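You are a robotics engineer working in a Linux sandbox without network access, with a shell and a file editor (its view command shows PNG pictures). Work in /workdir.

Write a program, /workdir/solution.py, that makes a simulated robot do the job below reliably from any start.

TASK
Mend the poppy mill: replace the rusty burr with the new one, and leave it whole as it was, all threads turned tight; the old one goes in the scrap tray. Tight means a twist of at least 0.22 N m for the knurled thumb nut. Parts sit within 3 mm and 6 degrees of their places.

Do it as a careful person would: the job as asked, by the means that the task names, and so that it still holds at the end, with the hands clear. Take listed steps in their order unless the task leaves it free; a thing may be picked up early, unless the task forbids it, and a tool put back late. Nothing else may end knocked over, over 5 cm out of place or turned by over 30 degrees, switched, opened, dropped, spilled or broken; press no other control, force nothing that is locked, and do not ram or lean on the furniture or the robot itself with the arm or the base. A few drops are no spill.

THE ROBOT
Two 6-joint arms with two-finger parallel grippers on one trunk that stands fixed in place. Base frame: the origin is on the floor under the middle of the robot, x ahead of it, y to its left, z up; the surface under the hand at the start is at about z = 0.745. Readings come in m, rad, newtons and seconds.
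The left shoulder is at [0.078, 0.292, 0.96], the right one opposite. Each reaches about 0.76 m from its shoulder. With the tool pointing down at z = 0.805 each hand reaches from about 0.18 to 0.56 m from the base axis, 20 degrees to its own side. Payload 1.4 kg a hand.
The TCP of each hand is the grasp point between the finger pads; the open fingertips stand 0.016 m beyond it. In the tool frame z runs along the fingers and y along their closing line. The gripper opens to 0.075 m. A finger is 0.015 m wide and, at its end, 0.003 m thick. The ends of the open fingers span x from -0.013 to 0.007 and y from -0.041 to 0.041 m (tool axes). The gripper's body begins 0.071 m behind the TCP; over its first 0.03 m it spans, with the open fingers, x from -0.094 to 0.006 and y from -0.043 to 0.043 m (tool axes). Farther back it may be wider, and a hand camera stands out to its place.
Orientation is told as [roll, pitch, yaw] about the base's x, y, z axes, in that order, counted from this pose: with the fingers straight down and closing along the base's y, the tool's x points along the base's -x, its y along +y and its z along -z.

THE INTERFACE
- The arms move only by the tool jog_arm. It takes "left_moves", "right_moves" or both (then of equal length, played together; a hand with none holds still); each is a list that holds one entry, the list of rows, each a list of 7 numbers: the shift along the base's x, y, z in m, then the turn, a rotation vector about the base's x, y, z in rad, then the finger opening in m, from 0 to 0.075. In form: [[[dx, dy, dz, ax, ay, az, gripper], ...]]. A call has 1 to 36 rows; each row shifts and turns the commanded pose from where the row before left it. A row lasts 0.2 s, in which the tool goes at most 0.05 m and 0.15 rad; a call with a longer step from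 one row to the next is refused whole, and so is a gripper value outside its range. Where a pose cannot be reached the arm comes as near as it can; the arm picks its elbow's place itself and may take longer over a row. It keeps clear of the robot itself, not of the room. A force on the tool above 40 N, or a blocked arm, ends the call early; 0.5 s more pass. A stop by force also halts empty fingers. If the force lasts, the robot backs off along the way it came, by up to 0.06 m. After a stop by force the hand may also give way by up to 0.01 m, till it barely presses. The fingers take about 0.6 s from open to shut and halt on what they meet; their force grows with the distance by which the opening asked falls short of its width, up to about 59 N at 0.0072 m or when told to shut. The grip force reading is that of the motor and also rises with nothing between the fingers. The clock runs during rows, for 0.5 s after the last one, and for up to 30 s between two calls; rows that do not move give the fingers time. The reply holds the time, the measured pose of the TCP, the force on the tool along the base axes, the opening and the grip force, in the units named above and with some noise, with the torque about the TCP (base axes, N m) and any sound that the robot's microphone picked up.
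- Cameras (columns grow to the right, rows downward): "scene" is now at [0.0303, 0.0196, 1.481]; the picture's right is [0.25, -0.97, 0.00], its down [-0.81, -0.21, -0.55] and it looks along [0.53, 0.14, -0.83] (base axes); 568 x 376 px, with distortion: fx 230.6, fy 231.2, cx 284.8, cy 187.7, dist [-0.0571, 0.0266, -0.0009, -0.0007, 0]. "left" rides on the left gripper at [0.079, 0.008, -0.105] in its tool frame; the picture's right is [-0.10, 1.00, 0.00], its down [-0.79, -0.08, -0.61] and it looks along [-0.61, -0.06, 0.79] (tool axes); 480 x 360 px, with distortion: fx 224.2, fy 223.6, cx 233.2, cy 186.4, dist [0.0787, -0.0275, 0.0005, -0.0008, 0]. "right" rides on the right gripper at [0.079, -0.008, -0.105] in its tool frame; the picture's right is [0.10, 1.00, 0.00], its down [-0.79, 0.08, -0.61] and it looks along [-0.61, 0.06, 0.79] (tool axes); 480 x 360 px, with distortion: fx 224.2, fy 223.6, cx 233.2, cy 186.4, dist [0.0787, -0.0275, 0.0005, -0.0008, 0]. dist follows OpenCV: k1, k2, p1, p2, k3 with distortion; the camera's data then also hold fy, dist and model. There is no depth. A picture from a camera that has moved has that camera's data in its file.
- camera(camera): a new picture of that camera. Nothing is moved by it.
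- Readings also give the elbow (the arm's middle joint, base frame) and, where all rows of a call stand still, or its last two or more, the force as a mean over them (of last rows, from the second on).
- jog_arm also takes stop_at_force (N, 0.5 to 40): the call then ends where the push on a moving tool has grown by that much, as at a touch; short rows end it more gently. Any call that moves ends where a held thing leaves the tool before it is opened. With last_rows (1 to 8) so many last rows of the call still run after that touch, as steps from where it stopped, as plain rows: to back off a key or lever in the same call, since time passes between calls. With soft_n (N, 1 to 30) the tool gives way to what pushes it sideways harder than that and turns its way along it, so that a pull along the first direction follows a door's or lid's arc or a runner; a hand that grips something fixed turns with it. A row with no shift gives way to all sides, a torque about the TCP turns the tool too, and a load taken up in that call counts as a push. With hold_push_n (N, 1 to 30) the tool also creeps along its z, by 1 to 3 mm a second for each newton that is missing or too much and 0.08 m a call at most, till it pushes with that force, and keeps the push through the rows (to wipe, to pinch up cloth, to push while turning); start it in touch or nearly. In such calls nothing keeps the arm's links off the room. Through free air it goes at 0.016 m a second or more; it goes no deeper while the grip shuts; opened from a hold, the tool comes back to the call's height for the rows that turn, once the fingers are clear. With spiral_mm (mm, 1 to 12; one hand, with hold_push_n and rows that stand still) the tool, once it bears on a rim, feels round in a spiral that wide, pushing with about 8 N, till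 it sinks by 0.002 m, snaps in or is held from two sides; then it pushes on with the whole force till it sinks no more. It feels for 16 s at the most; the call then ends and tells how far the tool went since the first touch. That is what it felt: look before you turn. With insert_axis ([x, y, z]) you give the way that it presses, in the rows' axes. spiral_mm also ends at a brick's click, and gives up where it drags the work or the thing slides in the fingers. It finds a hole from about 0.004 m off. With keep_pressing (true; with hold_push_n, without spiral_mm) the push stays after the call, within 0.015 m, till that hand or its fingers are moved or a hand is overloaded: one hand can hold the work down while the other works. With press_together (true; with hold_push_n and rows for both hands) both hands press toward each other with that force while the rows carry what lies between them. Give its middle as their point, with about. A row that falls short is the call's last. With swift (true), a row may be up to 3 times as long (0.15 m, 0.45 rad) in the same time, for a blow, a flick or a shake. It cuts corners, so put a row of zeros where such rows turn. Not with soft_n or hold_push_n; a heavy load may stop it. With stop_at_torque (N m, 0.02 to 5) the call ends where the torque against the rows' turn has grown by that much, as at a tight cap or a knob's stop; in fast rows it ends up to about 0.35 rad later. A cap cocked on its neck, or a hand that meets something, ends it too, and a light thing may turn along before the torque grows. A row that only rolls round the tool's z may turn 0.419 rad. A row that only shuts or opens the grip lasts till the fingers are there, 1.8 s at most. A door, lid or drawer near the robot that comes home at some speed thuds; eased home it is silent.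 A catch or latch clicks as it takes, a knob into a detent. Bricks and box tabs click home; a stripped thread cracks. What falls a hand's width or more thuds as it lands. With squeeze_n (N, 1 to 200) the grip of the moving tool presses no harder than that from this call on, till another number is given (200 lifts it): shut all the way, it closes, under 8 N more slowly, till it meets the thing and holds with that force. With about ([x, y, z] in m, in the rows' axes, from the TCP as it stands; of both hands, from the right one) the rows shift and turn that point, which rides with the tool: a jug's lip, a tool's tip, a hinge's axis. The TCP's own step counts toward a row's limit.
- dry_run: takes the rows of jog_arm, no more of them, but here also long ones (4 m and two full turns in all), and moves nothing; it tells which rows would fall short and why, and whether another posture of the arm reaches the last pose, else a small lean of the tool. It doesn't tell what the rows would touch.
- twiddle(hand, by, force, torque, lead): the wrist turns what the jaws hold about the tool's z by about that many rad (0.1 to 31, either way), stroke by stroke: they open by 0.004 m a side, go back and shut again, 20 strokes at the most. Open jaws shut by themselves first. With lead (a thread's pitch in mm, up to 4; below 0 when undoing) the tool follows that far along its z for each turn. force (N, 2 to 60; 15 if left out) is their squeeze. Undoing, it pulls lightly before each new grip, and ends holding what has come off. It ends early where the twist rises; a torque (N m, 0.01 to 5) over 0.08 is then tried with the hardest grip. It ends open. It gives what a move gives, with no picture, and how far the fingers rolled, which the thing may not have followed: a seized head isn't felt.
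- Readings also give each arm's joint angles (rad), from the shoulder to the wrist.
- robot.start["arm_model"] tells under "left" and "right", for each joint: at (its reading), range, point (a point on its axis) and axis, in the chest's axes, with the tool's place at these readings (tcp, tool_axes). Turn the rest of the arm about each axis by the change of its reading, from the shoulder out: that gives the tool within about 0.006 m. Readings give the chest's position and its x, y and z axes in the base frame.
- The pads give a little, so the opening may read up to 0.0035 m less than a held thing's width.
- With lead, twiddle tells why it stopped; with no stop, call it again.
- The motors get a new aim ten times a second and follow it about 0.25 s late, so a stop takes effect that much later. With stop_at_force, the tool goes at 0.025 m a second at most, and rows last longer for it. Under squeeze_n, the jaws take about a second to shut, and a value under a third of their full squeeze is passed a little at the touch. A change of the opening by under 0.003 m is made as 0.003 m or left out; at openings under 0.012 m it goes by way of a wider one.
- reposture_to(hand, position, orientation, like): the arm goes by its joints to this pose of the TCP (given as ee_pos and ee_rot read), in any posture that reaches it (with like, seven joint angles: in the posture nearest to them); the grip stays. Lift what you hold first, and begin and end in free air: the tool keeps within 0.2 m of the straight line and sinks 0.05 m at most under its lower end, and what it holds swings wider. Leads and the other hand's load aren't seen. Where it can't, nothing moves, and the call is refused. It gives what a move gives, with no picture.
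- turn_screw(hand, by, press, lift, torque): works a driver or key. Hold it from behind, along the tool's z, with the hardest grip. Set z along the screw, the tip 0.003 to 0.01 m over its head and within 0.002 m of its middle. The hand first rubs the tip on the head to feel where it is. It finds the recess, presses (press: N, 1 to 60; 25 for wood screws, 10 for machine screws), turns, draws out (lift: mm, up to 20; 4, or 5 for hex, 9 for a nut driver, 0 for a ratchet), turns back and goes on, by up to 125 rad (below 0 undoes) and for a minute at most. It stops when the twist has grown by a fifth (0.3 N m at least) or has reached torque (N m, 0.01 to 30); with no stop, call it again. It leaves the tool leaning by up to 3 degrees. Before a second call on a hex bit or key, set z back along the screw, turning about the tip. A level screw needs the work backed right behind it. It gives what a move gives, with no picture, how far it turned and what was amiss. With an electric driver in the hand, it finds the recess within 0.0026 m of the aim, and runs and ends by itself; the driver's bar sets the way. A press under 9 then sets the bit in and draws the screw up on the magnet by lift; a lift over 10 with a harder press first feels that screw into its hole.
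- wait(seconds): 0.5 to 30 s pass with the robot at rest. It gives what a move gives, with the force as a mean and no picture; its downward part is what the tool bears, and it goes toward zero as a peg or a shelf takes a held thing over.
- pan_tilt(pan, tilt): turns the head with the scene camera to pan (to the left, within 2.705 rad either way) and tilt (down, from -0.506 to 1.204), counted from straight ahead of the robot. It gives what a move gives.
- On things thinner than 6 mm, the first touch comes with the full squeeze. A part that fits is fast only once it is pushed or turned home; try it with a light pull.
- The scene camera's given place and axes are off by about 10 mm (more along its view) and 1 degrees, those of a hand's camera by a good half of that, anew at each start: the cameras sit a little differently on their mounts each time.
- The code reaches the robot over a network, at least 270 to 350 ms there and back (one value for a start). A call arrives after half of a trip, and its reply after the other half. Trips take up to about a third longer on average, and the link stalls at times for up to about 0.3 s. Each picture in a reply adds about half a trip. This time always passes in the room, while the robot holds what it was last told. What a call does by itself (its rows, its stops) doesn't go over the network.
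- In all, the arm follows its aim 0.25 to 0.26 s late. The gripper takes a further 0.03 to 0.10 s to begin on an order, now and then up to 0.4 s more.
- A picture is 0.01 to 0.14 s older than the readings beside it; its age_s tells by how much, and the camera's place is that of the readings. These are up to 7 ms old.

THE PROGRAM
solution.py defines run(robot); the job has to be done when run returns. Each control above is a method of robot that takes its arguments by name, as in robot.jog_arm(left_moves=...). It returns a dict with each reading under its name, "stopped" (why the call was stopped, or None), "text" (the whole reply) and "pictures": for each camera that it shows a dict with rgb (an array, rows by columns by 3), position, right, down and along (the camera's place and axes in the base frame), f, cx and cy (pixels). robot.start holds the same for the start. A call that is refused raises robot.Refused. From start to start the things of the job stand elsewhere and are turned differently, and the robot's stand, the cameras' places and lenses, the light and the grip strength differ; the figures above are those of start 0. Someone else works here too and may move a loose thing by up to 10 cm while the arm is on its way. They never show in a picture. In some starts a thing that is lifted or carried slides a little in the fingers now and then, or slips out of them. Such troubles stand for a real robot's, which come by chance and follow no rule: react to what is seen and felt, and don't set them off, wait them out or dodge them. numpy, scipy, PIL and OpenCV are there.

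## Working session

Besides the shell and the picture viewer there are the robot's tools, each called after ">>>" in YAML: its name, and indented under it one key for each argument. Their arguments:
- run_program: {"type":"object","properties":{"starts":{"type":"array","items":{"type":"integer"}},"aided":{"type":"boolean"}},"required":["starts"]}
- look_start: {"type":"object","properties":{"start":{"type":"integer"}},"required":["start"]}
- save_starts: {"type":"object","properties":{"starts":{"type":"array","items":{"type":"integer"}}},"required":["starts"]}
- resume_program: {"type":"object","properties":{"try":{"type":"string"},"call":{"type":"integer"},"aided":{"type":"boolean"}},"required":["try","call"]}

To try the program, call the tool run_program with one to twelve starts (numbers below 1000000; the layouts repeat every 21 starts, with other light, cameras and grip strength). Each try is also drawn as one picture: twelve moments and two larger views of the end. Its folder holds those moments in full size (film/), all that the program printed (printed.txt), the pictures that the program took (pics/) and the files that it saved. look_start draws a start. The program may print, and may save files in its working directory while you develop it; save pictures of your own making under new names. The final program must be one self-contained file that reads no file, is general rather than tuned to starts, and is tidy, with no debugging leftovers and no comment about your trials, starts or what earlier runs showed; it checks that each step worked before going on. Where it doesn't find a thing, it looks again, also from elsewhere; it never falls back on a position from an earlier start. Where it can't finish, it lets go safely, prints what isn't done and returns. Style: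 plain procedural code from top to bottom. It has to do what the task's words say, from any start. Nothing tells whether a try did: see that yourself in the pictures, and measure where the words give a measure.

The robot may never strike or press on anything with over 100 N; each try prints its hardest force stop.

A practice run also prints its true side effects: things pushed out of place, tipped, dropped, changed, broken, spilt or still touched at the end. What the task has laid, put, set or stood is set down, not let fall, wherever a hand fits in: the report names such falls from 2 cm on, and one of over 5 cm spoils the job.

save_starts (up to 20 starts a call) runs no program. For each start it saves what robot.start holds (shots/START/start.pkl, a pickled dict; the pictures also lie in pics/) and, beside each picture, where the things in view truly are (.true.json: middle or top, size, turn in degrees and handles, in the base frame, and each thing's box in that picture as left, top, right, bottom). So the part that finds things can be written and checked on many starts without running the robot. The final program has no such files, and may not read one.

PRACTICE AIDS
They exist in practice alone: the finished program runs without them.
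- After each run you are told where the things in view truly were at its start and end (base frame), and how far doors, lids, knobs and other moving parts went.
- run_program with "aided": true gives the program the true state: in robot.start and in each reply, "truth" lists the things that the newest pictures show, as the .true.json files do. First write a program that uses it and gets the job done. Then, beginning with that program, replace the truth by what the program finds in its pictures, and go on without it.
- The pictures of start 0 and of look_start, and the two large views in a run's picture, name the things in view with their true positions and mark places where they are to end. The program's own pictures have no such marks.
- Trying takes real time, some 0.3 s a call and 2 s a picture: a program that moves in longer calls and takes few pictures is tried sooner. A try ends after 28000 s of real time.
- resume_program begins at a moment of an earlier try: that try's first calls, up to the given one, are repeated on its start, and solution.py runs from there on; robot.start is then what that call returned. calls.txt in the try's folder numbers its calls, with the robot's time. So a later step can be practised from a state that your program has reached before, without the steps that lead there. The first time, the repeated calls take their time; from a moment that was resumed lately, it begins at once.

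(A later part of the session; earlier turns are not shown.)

```bash
cd /workdir; cp -r src /tmp/src_033; cat ed.py; cat mock.py; python - <<'E'
import sys; sys.path.insert(0,'/workdir')
import dev,pickle,numpy as np,glob
sol=dev.load(); np.set_printoptions(precision=2,suppress=True,linewidth=200)
a=[];b=[]
for f in sorted(glob.glob('fits/t_*.pkl')):
    for d in pickle.load(open(f,'rb')):
        v=d['view']; t=d['thing']
        if t.name!='new burr': continue
        v.logs=np.log(v.rgb.astype(np.float32)+12)
        uv=sol.pixels(v,t.p+sol.circle(36)*.036); ok=sol.covered_by(v.mask,uv)==0
        x=sol.sample(v.logs,uv)[ok]@[1,0,-1]
        (a if t.p[2]>.003 else b).append([np.percentile(x,25),np.median((v.logs@[1,0,-1])[v.mask==0])])
print(np.array(a).T); print(np.array(b).T)
E
```

```text
import glob
def rep(old,new,count=1):
    hits=[f for f in sorted(glob.glob('/workdir/src/*.py')) if old in open(f).read()]
    n=sum(open(f).read().count(old) for f in hits)
    assert n==count or (count==0 and n),(n,old[:70])
    for f in hits:
        s=open(f).read().replace(old,new); open(f,'w').write(s)
def func(name,new):
    import re
    for f in sorted(glob.glob('/workdir/src/*.py')):
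        s=open(f).read(); m=re.search(r'^def '+name+r'\(.*?(?=^\S|\Z)',s.replace('\n','\n'),re.S|re.M)
        if m:
            a=m.start(); m2=re.search(r'^\S',s[a+1:],re.M); k=s.index('\n',a); m2=re.search(r'^\S',s[k:],re.M); b=k+m2.start() if m2 else len(s)
            open(f,'w').write(s[:a]+(new.strip('\n')+('\n\n\n' if m2 else '\n') if new.strip() else '')+s[b:]); return
    raise KeyError(name)
"""kinematic mock: planning over layouts"""
import sys,dev,pickle,numpy as np,time,traceback
from lay import LAY
from types import SimpleNamespace as NS
def layout(k,rng,jitter):
    T=LAY[k]; g=lambda n,d:(np.array(T[n]['centre'][:2]),np.radians(T[n]['yaw'])) if n in T else (np.array(d),0.)
    L=dict(foot=g('poppy mill foot',0),new=g('new burr',[.53,.35]),tray=g('scrap tray',[.57,-.09]))
    return {n:(p+rng.uniform(-jitter,jitter,2),y+rng.uniform(-jitter,jitter)*10) for n,(p,y) in L.items()}
def mock(k,seed,jitter=.01,verbose=False):
    sol=dev.load(); W=sol.world; rng=np.random.default_rng(seed*100+k); L=layout(k,rng,jitter); out=[]; n=[0]; step=['']; UP=sol.UP
    class R: start=pickle.load(open(f'/workdir/shots/{k}/start.pkl','rb')); Refused=dev.Refused
    sol.set_up(R); bias=np.r_[rng.normal(0,.012,2),0]; true={}
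    def note(*a):
        s=step[0]+': '+' '.join(map(str,a))
        if not out or out[-1].split('@')[0]!=s.split('@')[0]: out.append(s)
    def check(arm,p,Rr):
        hand=p+np.r_[sol.BODY,sol.both_fingers(sol.subdivide(np.r_[sol.FINGER,sol.FINGER_ROOT],3)[0],arm.width)]@Rr.T
        pts=hand
        if arm.part: pts=np.r_[hand,p+(arm.hold_p+np.concatenate([sol.cone_points(m,b) for m,b in sol.cones(arm.part)])@arm.hold_R.T)@Rr.T]
        real=hand-bias
        if (real[real[:,2]<.115,0]<.148).any(): note('stand','@',(p*1000).round())
        if hand[:,2].min()<.0005: note('table','@',(hand[:,2].min()*1000).round(1))
        if W.board is None: return
        for t in W.things:
            if t.place!='table' or np.linalg.norm((t.p-p)[:2])<(.02 if t is not W.foot else .008): continue
            s=sol.mill_shape() if t is W.foot else t
            cyl=np.array([[*(s.p+s.R@m)[:2],max(b[0],b[2]),s.p[2]+b[3]] for m,b in sol.cones(s)]); c=sol.clearance(pts,cyl)
            if c<.002: note('hits',t.name,'@',round(c*1000),(p*1000).round())
        if W.crank_yaw is not None and W.hopper.place=='mill':
            s=sol.mill_shape(); m,b=s.extras[-1]; c=sol.clearance(hand,np.array([[*(s.p+m)[:2],b[0],b[3]]]))
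            if c<.002: note('hits knob','@',round(c*1000))
        other=W.right if arm is W.left else W.left; d=np.linalg.norm(other.p-p)
        if d<.25: note('near other hand','@',round(d*1000))
    def drive(arm,path,push=0,free=True,**o):
        n[0]+=1+len(path)*.2+.1
        if len(path)>35: note('long',len(path))
        for q in path:
            if (q<arm.low-.0).any() or (q>arm.high+.04*(np.arange(6)==2)).any(): note('range','@',q.round(2).tolist())
            for s in(.5,1): p,Rr,_=sol.true_pose(arm,arm.q+s*(q-arm.q)); check(arm,p,Rr)
            sol.set_joints(arm,q); arm.width=arm.part.width if arm.part else (arm.opening or arm.width)
        arm.load=arm.part.weight if arm.part and push<=0 else 0; sol.set_joints(arm,arm.q); arm.command=arm.q
    def nudge(arm,p,*a,**k): n[0]+=2.5; sol.set_joints(arm,sol.joints_for(arm,p,arm.R,arm.q)[0])
    def fingers(arm,g):
        n[0]+=1.8; arm.opening=min(g,.075); arm.width=arm.opening
        if not g:
            t=min((t for t in W.things[2:] if t.p is not None),key=lambda t:np.linalg.norm(t.p+t.grip*UP-arm.p)); arm.width=t.width
    def head(things):
        for nme,(p,y) in L.items():
            t=getattr(W,nme); true[t.name]=(np.r_[p,.006*(nme=='new')]+bias,y); t.p=true[t.name][0]+np.r_[rng.normal(0,.006,2),0]*(nme!='foot')
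        true['hopper']=(None,L['foot'][1]+rng.uniform(-.05,.05))
        for a in(W.left,W.right): a.errors=a.errors+rng.normal(size=33)*sol.ERROR_SPREAD*.6*(np.arange(33)<18); a.errors[18:21]=bias; a.errors[20]=sol.true_pose(a,a.q)[0][2]*0; sol.set_joints(a,a.q)
    def sight(arm,view,t,reach=0):
        if t is not W.foot: t.p=true[t.name][0]+np.r_[rng.normal(0,.0015,2),0]
        v=NS(focus=np.array([224,224]),centre=np.array([233,186]),dist=np.zeros(5)); sol.place_view(arm,v); uv=sol.pixels(v,t.p[None]+.01*UP)[0]
        if not(10<uv[0]<470 and 10<uv[1]<350): note('not in view',t.name,'@',uv.round())
        return True
    def yaw(view,t,span):
        if t.name in true and t.place!='hand' and t is not W.foot: t.R=sol.turn((sol.yaw_of(t.R)+sol.wrap(true[t.name][1]+rng.normal(0,.02)-sol.yaw_of(t.R),2*np.pi if t.extras else np.pi))*UP)
        return .5
    release=sol.release
    def rel(arm,place,p):
        t=arm.part; release(arm,place,p); true[t.name]=(p+np.r_[rng.normal(0,.003,2),0],sol.yaw_of(t.R)+rng.normal(0,.02))
        if verbose: print('   ',t.name,place,(p*1000).round(),'yaw',round(np.degrees(sol.yaw_of(arm.R))),'rel',round(np.degrees(sol.wrap(sol.yaw_of(arm.R)-sol.bearing(arm,p)))),'lean',round(np.degrees(np.arcsin(arm.R[:,2]@sol.heading(sol.yaw_of(arm.R))))),np.round(arm.q,2).tolist())
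        if place=='table' and step[0].startswith('putting on'): relays.append(t.name[:3])
    def look(arm): n[0]+=.6; return NS()
    relays=[]; sol.LOAD_SAG=sol.LOAD_SAG*0
    vars(sol).update(drive=drive,nudge=nudge,set_fingers=fingers,press=lambda a,p:None,find_from_head=head,sight=sight,measure_yaw=yaw,look=look,sight_held=lambda a,v:True,calibrate_camera=lambda a:True,release=rel,masked=lambda v,t:v,send=lambda *a,**k:None,
        twist=lambda a:.5*(W.nut.p[2]<=W.nut.seat+1e-6))
    ok=True; t0=time.time()
    for f,parts,words in sol.plan():
        step[0]=words
        try: f(*parts)
        except sol.Trouble as e: out.append(f'FAIL {words}: {e} '+' < '.join(x.name for x in traceback.extract_tb(e.__traceback__)[:0:-1])); ok=False; break
    return ok,f'{k}/{seed} mill {(L["foot"][0]*1000).round()} {"ok" if ok else "FAILED"} t={n[0]:.0f} cpu={time.time()-t0:.0f} relays={relays}'+''.join('\n      '+s for s in out)
if __name__=='__main__':
    if sys.argv[1]=='v': print(mock(int(sys.argv[2]),int(sys.argv[3]),verbose=True)[1])
    else:
        from multiprocessing import Pool
        with Pool(2) as P:
            res=P.starmap(mock,[(k,s) for s in range(int(sys.argv[1]),int(sys.argv[2])) for k in range(20)])
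        for ok,t in res:
            if '\n' in t or len(sys.argv)>3: print(t)
        print(sum(ok for ok,_ in res),'of',len(res))
[[-0.19 -0.19 -0.36 -0.35 -0.26 -0.24 -0.29 -0.29 -0.28 -0.22 -0.24 -0.4  -0.39 -0.27 -0.28 -0.38 -0.37 -0.3  -0.3  -0.33 -0.33]
 [ 0.3   0.29  0.38  0.39  0.33  0.32  0.33  0.34  0.35  0.27  0.27  0.36  0.35  0.37  0.37  0.18  0.18  0.2   0.18  0.41  0.39]]
[[ 0.    0.31 -0.01  0.31  0.05  0.37  0.06  0.44  0.04  0.41 -0.03  0.27  0.03  0.43 -0.07  0.27  0.    0.28  0.    0.31]
 [ 0.44  0.39  0.47  0.41  0.52  0.5   0.6   0.56  0.59  0.54  0.44  0.39  0.32  0.55  0.4   0.37  0.25  0.42  0.25  0.48]]
```

```bash
cd /workdir; for s in 1 4 5 8 9; do echo "-- s$s"; sed -n '/thread_on cap/,$p' runs/033_start$s/log.txt | grep -E "spy|!!|mill True|push 2.5" | sed -E 's/share=.*\| cap//; s/yaw=[-0-9.]+//g; s/true.*//; s/drive push 2.5 p=.*miss/dip/; s/ F=.*//; s/dip \[[^]]*\]/dip/' | cut -d' ' -f1,3- | cut -c1-110 | tr '\n' ';' | cut -c1-1500; echo; done; grep -h "heard" runs/033_start*/log.txt | sed -E 's/.*(heard: [a-z, ]+).*/\1/' | sort | uniq -c
```

```text
-- s1
518 mill True  [6.8 20.5 164.7]  tilt=[-0.1 0.1] ERR=[0.8 0.5 -0.3] ;520 mill True  [0.8 1.1 165.7]  tilt=[0.3 0.1] ERR=[1.8 3.1 -0.3] ;524 dip z=150.2;525 dip z=149.9;528 spy cap [-0.3 -0. 156.2]  tilt=[2.3 0.4] ERR=[1.7 5. -3.8] ;531 mill True  [-0.2 -4.4 164.1]  tilt=[1.2 1.2] ERR=[0.8 0.6 -1.9] ;536 mill True  [0.6 0.5 168.2]  tilt=[0.3 -0.4] ERR=[0.6 1.5 0.2] ;543 dip z=150.7;544 dip z=150.6;547 spy cap [-1.4 -0.5 157.]  tilt=[2.2 -0.3] ERR=[0.6 2.5 -3.] ;550 mill True  [-0.2 -2.8 164.1]  tilt=[1.2 0.6] ERR=[0.8 1.2 -0.9] ;557 dip z=142.3;558 !! heard: snap;560 spy cap [1.2 4. 146.7]  tilt=[2.2 -1.9] ERR=[1.2 4. -4.3] ;565 spy cap [1.6 3.5 148.1]  tilt=[-0.1 -0.7] ERR=[1.6 3.5 -2.9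] ;569 mill True share=0.90 n=175 d=[-0.9 -1.1 0.6][-0.1 0. 0.] sweep=0.83 | ;571 mill True share=0.83 n=213 d=[0.8 -0.5 0.3][-0. 0.1 -0.] sweep=0.82 | ;

-- s4
494 mill True  [10.7 16.2 172.2]  tilt=[-0.3 0.1] ERR=[0.7 -0.8 1.2] ;496 mill True  [1.4 3.9 166.6]  tilt=[-0.2 -0.1] ERR=[-0.6 -0.1 2.6] ;501 mill True  [2.6 -0.2 172.2]  tilt=[2.5 5.9] ERR=[1.6 1.8 5.2] ;508 dip z=149.0;509 dip z=148.9;510 !! heard: snap;512 spy cap [1.3 3.4 153.1]  tilt=[1.2 -0.8] ERR=[1.3 4.4 2.1] ;515 mill True  [0. -0.8 152.9]  tilt=[0.8 -0.1] ERR=[0. 0.2 1.9] ;523 dip z=142.3;526 spy cap [-0.5 1.1 147.5]  tilt=[-2.7 -3.6] ERR=[-0.5 2.1 -3.5] ;530 spy cap [0.2 1.8 149.6]  tilt=[-0.8 -1.2] ERR=[0.2 1.8 -1.4] ;534 mill True share=0.92 n=170 d=[-0.5 0.3 0.5][0. 0. -0.] sweep=0.78 | ;536 mill True share=0.84 n=229 d=[0.3 -0.6 1.3][0. -0. -0.1] sweep=0.84 | ;

-- s5
476 mill True  [10.2 24.4 179.7]  tilt=[-1.1 0.3] ERR=[0.2 -0.6 0.7] ;478 mill True  [1.1 0.7 163.3]  tilt=[0.5 -0.1] ERR=[-0.9 0.7 2.3] ;482 dip z=151.7;483 dip z=151.7;486 spy cap [1.3 0.9 157.3]  tilt=[3.9 2.2] ERR=[0.3 3.9 -2.7] ;489 mill True  [6. -4. 167.1]  tilt=[2.8 3.2] ERR=[-0. -0. 1.1] ;497 mill True  [-2. 1.7 164.9]  tilt=[1.5 1.] ERR=[-1. 0.7 1.9] ;504 dip z=150.9;505 dip z=150.8;508 spy cap [3.4 1. 156.5]  tilt=[3.3 2.8] ERR=[0.4 1. -2.5] ;511 mill True  [4.7 -0.4 161.6]  tilt=[3.2 3.3] ERR=[0.7 -0.4 0.6] ;519 dip z=143.1;520 !! heard: snap;523 spy cap [0.4 2.2 143.8]  tilt=[2.5 1.5] ERR=[0.4 2.2 -7.2] ;528 spy cap [-0.2 -0.4 148.7]  tilt=[0.3 0.7] ERR=[-0.2 -0.4 -2.3] ;532 mill True share=0.92 n=169 d=[-0.8 0.4 0.4][-0.1 0.1 -0.] sweep=0.91 | ;534 mill True share=0.86 n=208 d=[0.7 -0.2 1.][-0. -0. 0.] sweep=0.83 | ;

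-- s8
471 mill True  [13.3 21.3 174.2]  tilt=[-0.7 0.4] ERR=[2.3 -0.7 -0.8] ;473 mill True  [1.1 2.4 167.3]  tilt=[-0. 0.1] ERR=[2.1 2.4 0.3] ;478 dip z=150.7;479 dip z=150.8;482 spy cap [-1.3 -0.6 156.]  tilt=[1.8 0.9] ERR=[2.7 4.4 -4.] ;485 mill True  [-2.8 -5.3 160.4]  tilt=[2. 1.5] ERR=[1.2 -0.3 0.4] ;493 mill True  [1.3 -0. 165.7]  tilt=[0.3 0.9] ERR=[3.3 2. -1.3] ;497 dip z=149.1;498 dip z=149.1;501 spy cap [-2.3 -0. 154.3]  tilt=[2.2 0.2] ERR=[1.7 2. -5.7] ;504 mill True  [-3.7 -2.5 160.1]  tilt=[2.1 1.3] ERR=[0.3 0.5 0.1] ;510 mill True  [2.1 -0.9 164.]  tilt=[0.6 0.1] ERR=[1.1 -0.9 -0.] ;515 dip z=142.9;516 !! heard: snap;518 spy cap [1. 1.6 144.8]  tilt=[1.9 -1.4] ERR=[1. 1.6 -6.2] ;523 spy cap [0.1 -0.5 147.9]  tilt=[1. -0.5] ERR=[0.1 -0.5 -3.1] ;527 mill True share=0.88 n=176 d=[-0.2 1.9 0.1][0.1 0.1 0.] sweep=0.87 | ;529 mill True share=0.81 n=216 d=[0.9 -0.6 0.3][0.1 0.1 0.1] sweep=0.84 | ;

-- s9
516 mill True  [9.9 20.1 175.4]  tilt=[-0.5 0.3] ERR=[0.9 0.1 0.4] ;518 mill True  [2.1 -0.5 166.8]  tilt=[0.2 -0.] ERR=[2.1 1.5 0.8] ;525 dip z=151.5;526 dip z=151.6;529 spy cap [-0.5 0.2 157.]  tilt=[3.5 -0.3] ERR=[3.5 5.2 -3.] ;532 mill True  [-2.4 -5.8 161.5]  tilt=[3.2 0.9] ERR=[0.6 0.2 0.5] ;540 mill True  [2.1 1.4 165.1]  tilt=[0.7 -0.2] ERR=[3.1 1.4 0.1] ;547 dip z=151.5;548 dip z=151.3;551 spy cap [-0.2 0.6 157.]  tilt=[2.9 -0.6] ERR=[1.8 3.6 -3.] ;554 mill True  [0.1 -4. 162.7]  tilt=[2.6 0.3] ERR=[0.1 -0. 0.7] ;559 mill True  [2.2 -1.1 168.8]  tilt=[0. 0.3] ERR=[0.2 -0.1 -0.2] ;564 dip z=153.3;565 dip z=153.2;568 spy cap [2.2 2.8 156.5]  tilt=[1.6 -1.4] ERR=[-1.8 3.8 -2.5] ;571 mill True  [6.4 -2. 164.9]  tilt=[0.9 0.2] ERR=[0.4 -0. 0.9] ;578 mill True  [1.3 1. 164.8]  tilt=[0.2 -0.6] ERR=[0.3 -0. -0.2] ;585 dip z=142.5;586 !! heard: snap;588 spy cap [0.5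 2.3 145.2]  tilt=[2.2 -2.] ERR=[0.5 2.3 -5.8] ;593 spy cap [0.6 1.7 148.2]  tilt=[0.5 -0.5] ERR=[0.6 1.7 -2.8] ;597 mill True share=0.92 n=179 d=[-1.3 -0.9 -0.][-0.1 0.1 -0.] sweep=0.89 | ;599 mill True share=0.81 n=231 d=[0.6 -0.2 0.3][0.1 0. 0.] sweep=0.84 | ;

     12 heard: pop
      7 heard: snap
      1 heard: thud
      3 heard: thud 
```

```bash
cd /workdir; python - <<'E'
import sys; sys.path.insert(0,'/workdir')
import dev
R=dev.records('/workdir/runs/033_start1'); r=R[558][2]; print([k for k in r]); print(r['text'][-300:]); print(R[0][2]['text'][:50] if 'text' in R[0][2] else None)
E
cat > /tmp/e1.py <<'E'
import sys; sys.path.insert(0,'/workdir')
from ed import rep,func
# things
rep('''world.old = make_thing("rusty burr", hue=(0, 3, 0), **burr)''','''world.old = make_thing("rusty burr", hue=(-3, 4, 0), **burr)''')
rep('''[(27, 0, 27, 14)], (2.5, 0, 0), 54''','''[(27, 0, 27, 14)], (3, 0, -1.5), 54''')
rep('''(15.5, 36.3, 15.5, 48)], (0, 0, 2.5),
                              68, 31, 57,''','''(15.5, 36.3, 15.5, 48)], (1, -3, 4),
                              68, 25, 57,''')
rep('''TWIST = 0.40
''','''TWIST = 0.40
BOARD_FLOOR = 0.006
TRAY_FLOOR = 0.004
RUST_ON_RED = np.float32([3, -2, 0])
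''')
rep('''    world.board = None
''','''    world.board = None
    world.cap_fast = True
''')
rep('''def cones(thing):''','''def in_tray(thing):
    return thing is world.old and np.abs((thing.p - world.tray.p) @ world.tray.R)[:2].max() < 0.027


def cones(thing):''')
func('in_tray','') if 0 else None
rep('''def in_tray(part):
    return np.abs((part.p - world.tray.p) @ world.tray.R)[:2].max() < 0.03


''','')
rep('''        arm.width = reply[arm.name + "_width"]
''','''        arm.width = reply[arm.name + "_width"]
    heard = reply.get("text", "").partition("heard:")[2].partition("\\n")[0]
    world.cap_fast = "snap" in heard or (world.cap_fast and "pop" not in heard)
''')
# motion
rep('''    Moves through free air also teach how much lead each joint needs."""''','''    Moves through free air also teach how much lead each joint needs. Gives the way each joint last went."""''')
rep('''2 * FRICTION)


def press''','''2 * FRICTION)
    return way


def creep(arm, change, last_way):
    """Move joints by small amounts. One that goes on the way it last went needs no new lead."""
    way = np.sign(change)
    fresh = aim_for(arm, arm.q) + change + 0.7 * arm.friction * way
    send(arm, [np.where(way * last_way > 0, arm.command + 0.9 * change, fresh)])
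    return way


def rock(arm, push):
    """Work a held part along the axle: rock the wrist while pushing."""
    angles = np.arange(12) * np.pi / 4
    sway = np.c_[np.zeros((12, 3)), np.cos(angles), np.sin(angles), np.sin(1.5 * angles)]
    send(arm, aim_for(arm, arm.q, push) + sway * (arm.friction + 0.025))


def press''')
func('go','''
def go(arm, p, R, step=0.04, **options):
    return drive(arm, pace(arm, line(arm, p, R), step, 0.13), **options)
''')
func('nudge','''
def nudge(arm, p, tolerance, leeway=1.2 * MM):
    """Close in on a point with the wrist while friction holds the other joints. The shoulder helps
    where the height is off by more than the leeway."""
    way, R = np.zeros(6), arm.R
    for _ in range(6):
        miss = p - arm.p
        level = abs(miss[2]) < leeway
        if (level and norm(miss[:2]) < tolerance) or norm(turn_of(arm.R @ R.T)) > 2.5 * DEG:
            return
        J = true_pose(arm, arm.q)[2][:3]
        change = np.zeros(6)
        if level:
            change[3:5] = solve(J[:2, 3:5], miss[:2])
        else:
            change[[1, 3, 4]] = solve(J[:, [1, 3, 4]], miss)
        way = creep(arm, change * (np.abs(change) * norm(J, axis=0) > 0.6 * tolerance), way)
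''')
func('go_exactly','''
def go_exactly(arm, p, R, tolerance, step=0.04):
    way = go(arm, p, R, step)
    for _ in range(3):
        if norm(p - arm.p) < 0.004 and norm(turn_of(R @ arm.R.T)) < 0.02:
            break
        change = joints_for(arm, p, R, arm.q)[0] - arm.q
        way = creep(arm, change * (np.abs(change) > LEAST_MOVE), way)
    nudge(arm, p, tolerance)


def reach_down(arm, p, R):
    """Line the hand up a little above a point, with the finger tips clear of the table, and sink to it."""
    arc = true_pose(arm, joints_for(arm, p, R, arm.q)[0])[2][:3, 1]
    go_exactly(arm, p + 0.005 * arc / arc[2], R, 1.5 * MM, step=0.02)
    way = np.zeros(6)
    for _ in range(4):
        if arm.p[2] > p[2] + MM:
            way = creep(arm, (p[2] - arm.p[2]) / arc[2] * SHOULDER, way)
''')
rep('''[2][2, 1] * (np.arange(6) == 1)''','''[2][2, 1] * SHOULDER''')
rep('''JOINTS = [0, 1, 3, 4, 5, 6]
''','''JOINTS = [0, 1, 3, 4, 5, 6]
SHOULDER, ELBOW = np.eye(6)[1:3]
''')
rep('''0.05 * (np.arange(6) == 2)''','0.05 * ELBOW')
# vision
rep('''def sight(arm, view, thing, reach=0.0):''','''def on_board(view, thing):
    """Whether a thing is seen against the blue of the spares board rather than against wood."""
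    edges = outline(view, thing)
    edges = select(edges, edges.shown & ~edges.inner)
    return len(edges.uv) > 0 and np.percentile(sample(view.logs, edges.uv + 4 * edges.normal) @ [1, 0, -1], 30) < -0.05


def sight(arm, view, thing, reach=0.0):''')
rep('''              if other is not thing and other.place in ("table", "hand")]''','''              if other is not thing and other.place in ("table", "hand") and not (other is world.tray and in_tray(thing))]''')
rep('''    score, p, R = sweep(clear, thing, reach + 3 * np.sqrt(arm_doubt[0, 0] + arm_doubt[1, 1] + thing.doubt ** 2) + 0.004)
    if score < 0.5:
        return False
''','''    span = reach + 3 * np.sqrt(arm_doubt[0, 0] + arm_doubt[1, 1] + thing.doubt ** 2) + 0.004
    score, p, R = sweep(clear, altered(thing, hue=RUST_ON_RED) if in_tray(thing) else thing, span)
    if score < (0.35 if norm(p - thing.p) < 0.012 else 0.55):
        return False
    if thing is world.new and on_board(clear, altered(thing, p=p)) != (thing.p[2] > 0):
        thing.p = np.r_[thing.p[:2], BOARD_FLOOR - thing.p[2]]
        _, p, R = sweep(clear, thing, span + 0.01)
''')
func('sight_held','''
def sight_held(arm, view):
    """Measure how the held part sits between the fingers, unless it still shows where it was.
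    A new tilt is taken only if it explains the picture much better. The crank's weight can swing
    the hopper far round. Tells whether the part was seen."""
    part = arm.part
    closing, axis = arm.R[:, 1], part.R[:, 2]
    axes = np.kron(np.eye(2), np.c_[np.cross(closing, axis), closing, axis])
    roll = 1.5 if part.extras else 0.1

    def fit_within(shift, tilt, swing=0.0):
        spread = np.array([shift * MM, min(shift, 0.6 + roll / 2) * MM, shift * MM / 2, min(tilt, roll) * DEG, tilt * DEG, 0.1 * DEG])
        R = part.R @ turn([0, swing * DEG, 0])
        swung = altered(part, p=part.p + part.bands[:2, 3].max() * (axis - R[:, 2]), R=R)
        return fit(view, swung, axes @ np.diag(spread ** 2) @ axes.T)

    if arm.hold_share and fit_within(0.02, 0.02)[0] > arm.hold_share - 0.15:
        return True
    share, p, R = fit_within(2.5, roll)
    if share < max(0.72 if part.extras else 0.55, arm.hold_share - 0.2):
        others = [fit_within(7.0, 6.0, swing) for swing in ((0, 15, 30, 45, 60) if part.extras else (0,))]
        share, p, R = max([(share, p, R)] + [other for other in others if other[0] > share + 0.15], key=lambda result: result[0])
    if share < max(0.55, arm.hold_share - 0.25):
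        return False
    arm.hold_p, arm.hold_R, arm.hold_share = arm.R.T @ (p - arm.p), arm.R.T @ R, share
    set_joints(arm, arm.q)
    return True
''')
rep('''for lean in (0, 8, -10, 15, -20, 22, 28) for skew in (0, 10, -10, 22, -22) for side in (0, 180)]''','''for skew in (0, 10, -10, 22, -22) for lean in (0, 8, -10, 15, -20, 22, 28) for side in (0, 180)]''')
# steps
rep('''thing.p = np.array([0.45, 0.05, 0.006 if thing is world.new else 0.0])''','''thing.p = np.array([0.45, 0.05, BOARD_FLOOR * (thing is world.new)])''')
rep('''    if abs(arm.width - part.width) > 0.0045:''','''    if not -0.0045 < arm.width - part.width < 0.0008:''')
func('pick_up','''
def pick_up(arm, part, choose):
    """Take a part from the table in an attitude that choose() gives for it as it lies. Where the
    fingers may have caught the board's rim they try again higher. Tells whether there was an attitude."""
    arm.opening, rise = opening_for(part), 0.0
    for _ in range(6):
        choice = next(choose(), None)
        if choice is None:
            return False
        aimed_at, aimed_yaw, R = part.p, yaw_of(part.R), attitude(*choice)
        hover = part.p + (part.bands[-1, 3] + 0.03) * UP
        travel(arm, hover, R)
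        view = find_on_table(arm, part)
        if part.marks is not None:
            R_known = part.R
            measure_yaw(view, part, np.pi if part.extras else np.pi / 2)
            if part.extras and abs(wrap(yaw_of(part.R) - aimed_yaw)) < 7 * DEG:
                part.R = R_known
        if norm(part.p - aimed_at) > 0.015 or abs(wrap(yaw_of(part.R) - aimed_yaw)) > 6 * DEG:
            continue
        if norm(arm.p - hover) > 0.03:
            travel(arm, hover, R)
        reach_down(arm, part.p + (part.grip + rise) * UP, R)
        if grasp(arm, part):
            go(arm, arm.p + 0.015 * UP, arm.R, step=0.01, free=False)
            return True
        rise = min(rise + 0.002, 0.004) * (part.p[2] > 0)
    raise Trouble(f"the {part.name} cannot be picked up")
''')
func('pull_off','''
def above_seat(part):
    return world.foot.p + min(part.p[2] + part.grip + 0.03, AXLE_TOP + 0.012 + part.grip) * UP


def grip_on_mill(part):
    """Grip the topmost part of the mill. Gives the yaw at which the hand can lift it."""
    arm = world.left
    yaw, lean = mill_attitude(part)
    arm.opening = opening_for(part)
    for _ in range(3):
        travel(arm, above_seat(part), attitude(yaw, lean))
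        view = check_mill(arm)
        if part.marks is not None and not part.extras:
            measure_yaw(view, part, np.pi / 2)
        go_exactly(arm, part.p + part.grip * UP, attitude(yaw, lean), MM, step=0.015)
        if grasp(arm, part):
            world.stack.pop()
            return yaw
    raise Trouble(f"the {part.name} cannot be gripped")


def loosen(part):
    """Raise the gripped part a little, pulling harder by steps. Tells whether it came."""
    arm, height = world.left, part.p[2]
    pose = held_pose(arm, world.foot.p + (height + 0.008) * UP, yaw_of(arm.R))
    for pull in (12, 18) if part is world.cap else (4, 8, 12):
        go(arm, *pose, step=0.004, push=-pull)
        if part.p[2] < height + 0.005 and pull > 4:
            rock(arm, -pull)
        if part.p[2] > height + 0.005:
            return True
    return False


def pull_off(part):
    """Lift the topmost part off the axle. Tells whether it came; if not, it is let go again."""
    arm, place = world.left, part.p
    yaw = grip_on_mill(part)
    note_yaws(part)
    if not loosen(part):
        release(arm, "mill", place)
        return False
    lift_clear(part, yaw)
    check_mill(arm)
    return True
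''')
func('follow_pins','''
def note_yaws(part):
    """A part on the mill tells how its pins or holes have turned its neighbour. The runner's pins
    show that more exactly than the hopper's loose crank."""
    if part is world.hopper:
        world.hopper_yaw, world.runner.R = yaw_of(part.R), turn(yaw_of(part.R) * UP)
    if part is world.runner:
        play = wrap(yaw_of(part.R) - world.hopper_yaw, np.pi)
        world.hopper.R = turn(play * (abs(play) < 10 * DEG) * UP) @ world.hopper.R
        world.hopper_yaw = yaw_of(part.R)
    if part is world.old:
        world.foot.R = turn(yaw_of(part.R) * UP)
''')
rep('''    part.place, part.p, part.R, part.doubt = place, p, turn(yaw_of(part.R) * UP), 3 * MM
''','''    part.place, part.p, part.R, part.doubt = place, p, turn(yaw_of(part.R) * UP), 3 * MM
    world.stack += [part] * (place == "mill")
''')
rep('''        if part is world.hopper:
            world.hopper_yaw = yaw_of(part.R)
        for _ in range(4):
            if pull_off(part):
                break
            unscrew(1.0)
        else:
            raise Trouble("the nut does not come off")
''','''        if not pull_off(part):
            if part is world.nut:
                part.p = part.p - PITCH * UP
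            raise Trouble(f"the {part.name} does not come loose")
''')
rep('''part.p[2] < part.seat + FREE_TURNS * PITCH:
            unscrew''','''part.p[2] < part.seat + FREE_TURNS * PITCH - 1e-6:
            unscrew''')
rep('''        tray.place, burr.hue = "filled", np.float32([3, -2, 0])
        set_down(arm, tray.p + 0.004 * UP, yaw)''','''        set_down(arm, tray.p + TRAY_FLOOR * UP, yaw)''')
rep('''    tray.place, burr.place = "table", "tray"
''','''    burr.place = "tray"
''')
rep('''        if part is world.cap:
            press(arm, 24 if offset.any() else 16)
            drive(arm, [arm.q], push=0.5)
''','')
func('lower','''
def lower(height, yaw):
    """Slide the held part down the axle, to about a height, till it bears on something."""
    arm = world.left
    if arm.part.p[2] > height + 0.016:
        go(arm, *held_pose(arm, world.foot.p + (height + 0.008) * UP, yaw), step=0.015, free=False)
    go(arm, *held_pose(arm, world.foot.p + height * UP, yaw), step=0.004, push=3)
    press(arm, 8)


def try_on_pins(seat, yaw):
    """Hold the part above its pins, turn it to a yaw and work it down. Gives the height at which it stays."""
    arm, above = world.left, world.foot.p + (seat + PIN + 0.008) * UP
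    rising = arm.part.p[2] < above[2]
    go(arm, *held_pose(arm, above, yaw_of(arm.R)), step=0.005 if rising else 0.015, push=-3 * rising, free=False)
    go(arm, *held_pose(arm, above, yaw), free=False)
    lower(seat + 0.002, yaw)
    rock(arm, 12)
    press(arm, 8)
    return arm.part.p[2]
''')
func('slide_home','''
def drop_onto_pins(seat, yaw):
    """The held part is first set on top of its pins, turned out of line, so that the drop onto them
    can be told from that height."""
    arm, above = world.left, world.foot.p + (seat + PIN + 0.008) * UP
    rooms = {extra: joints_for(arm, *held_pose(arm, above, yaw + extra * DEG))[1] for extra in (0, 3, -3, 6, -6, 9, -9, 14, -14)}
    on_pins = try_on_pins(seat, yaw + max((14, -14), key=rooms.get) * DEG)
    for extra in (extra * DEG for extra, room in rooms.items() if room > -0.03):
        height = try_on_pins(seat, yaw + extra)
        if height < on_pins - 0.6 * PIN:
            return
        on_pins = max(on_pins, height)
    raise Trouble(f"the {arm.part.name} does not drop onto its pins")


def slide_home(part, seat):
    arm, key = world.left, keyed_yaw(part)
    yaw = yaw_of(arm.R) + (wrap(key[0] - yaw_of(part.R), key[1]) if key else 0)
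    if part in (world.new, world.hopper):
        return drop_onto_pins(seat, yaw)
    lower(seat, yaw)
    for push in (16, 24, 30):
        if part.p[2] < seat + 0.006 and (part is not world.cap or world.cap_fast):
            return
        rock(arm, push)
    raise Trouble(f"the {part.name} does not go home")
''')
func('put_on','''
def put_on(part):
    """Put a part on the mill. One that has slipped down the axle is gripped there and set home."""
    arm = world.left
    seat = part.seat + (FREE_TURNS * PITCH if part is world.nut else 0)
    if part.place == "mill":
        grip_on_mill(part)
    else:
        yaw, lean = mill_attitude(part)
        fetch(part, yaw, lean)
        thread_on(part, yaw)
    slide_home(part, seat)
    release(arm, "mill", world.foot.p + seat * UP)
    go(arm, above_seat(part), arm.R, step=0.02)
    view = check_mill(arm)
    if part is world.runner:
        part.R = turn(world.crank_yaw * UP)
        measure_yaw(view, part, 20 * DEG)
''')
E
python /tmp/e1.py && python -c "import dev; dev.load()"
```

```text
['stopped', 'text', 'time_s', 'left_ee_pos', 'left_ee_rot', 'left_wrist_force', 'left_ft_torque', 'left_width', 'left_grasp_force', 'left_joint angles', 'left_elbow', 'right_ee_pos', 'right_ee_rot', 'right_wrist_force', 'right_ft_torque', 'right_width', 'right_grasp_force', 'right_joint angles', 'right_elbow', "left joints allow a turn about the tool's z of", 'chest position', 'chest axes', 'head pan, tilt', 'heard', 'truth', 'pictures']
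068, 0.0, 1.902, 1.227, 1.555, -0.159]
right_elbow: [0.061, -0.301, 1.2228]
left joints allow a turn about the tool's z of: [3.665, -0.524]
chest position: [-0.0004, -0.0, 0.9601]
chest axes: [[1.0, 0.0, 0.0004], [0.0, 1.0, 0.0001], [-0.0004, -0.0001, 1.0]]
head pan, tilt: [0.099, 0.948]
heard: snap
time_s: 0.0
left_ee_pos: [0.3193, 0.2309, 1.021]
l
```

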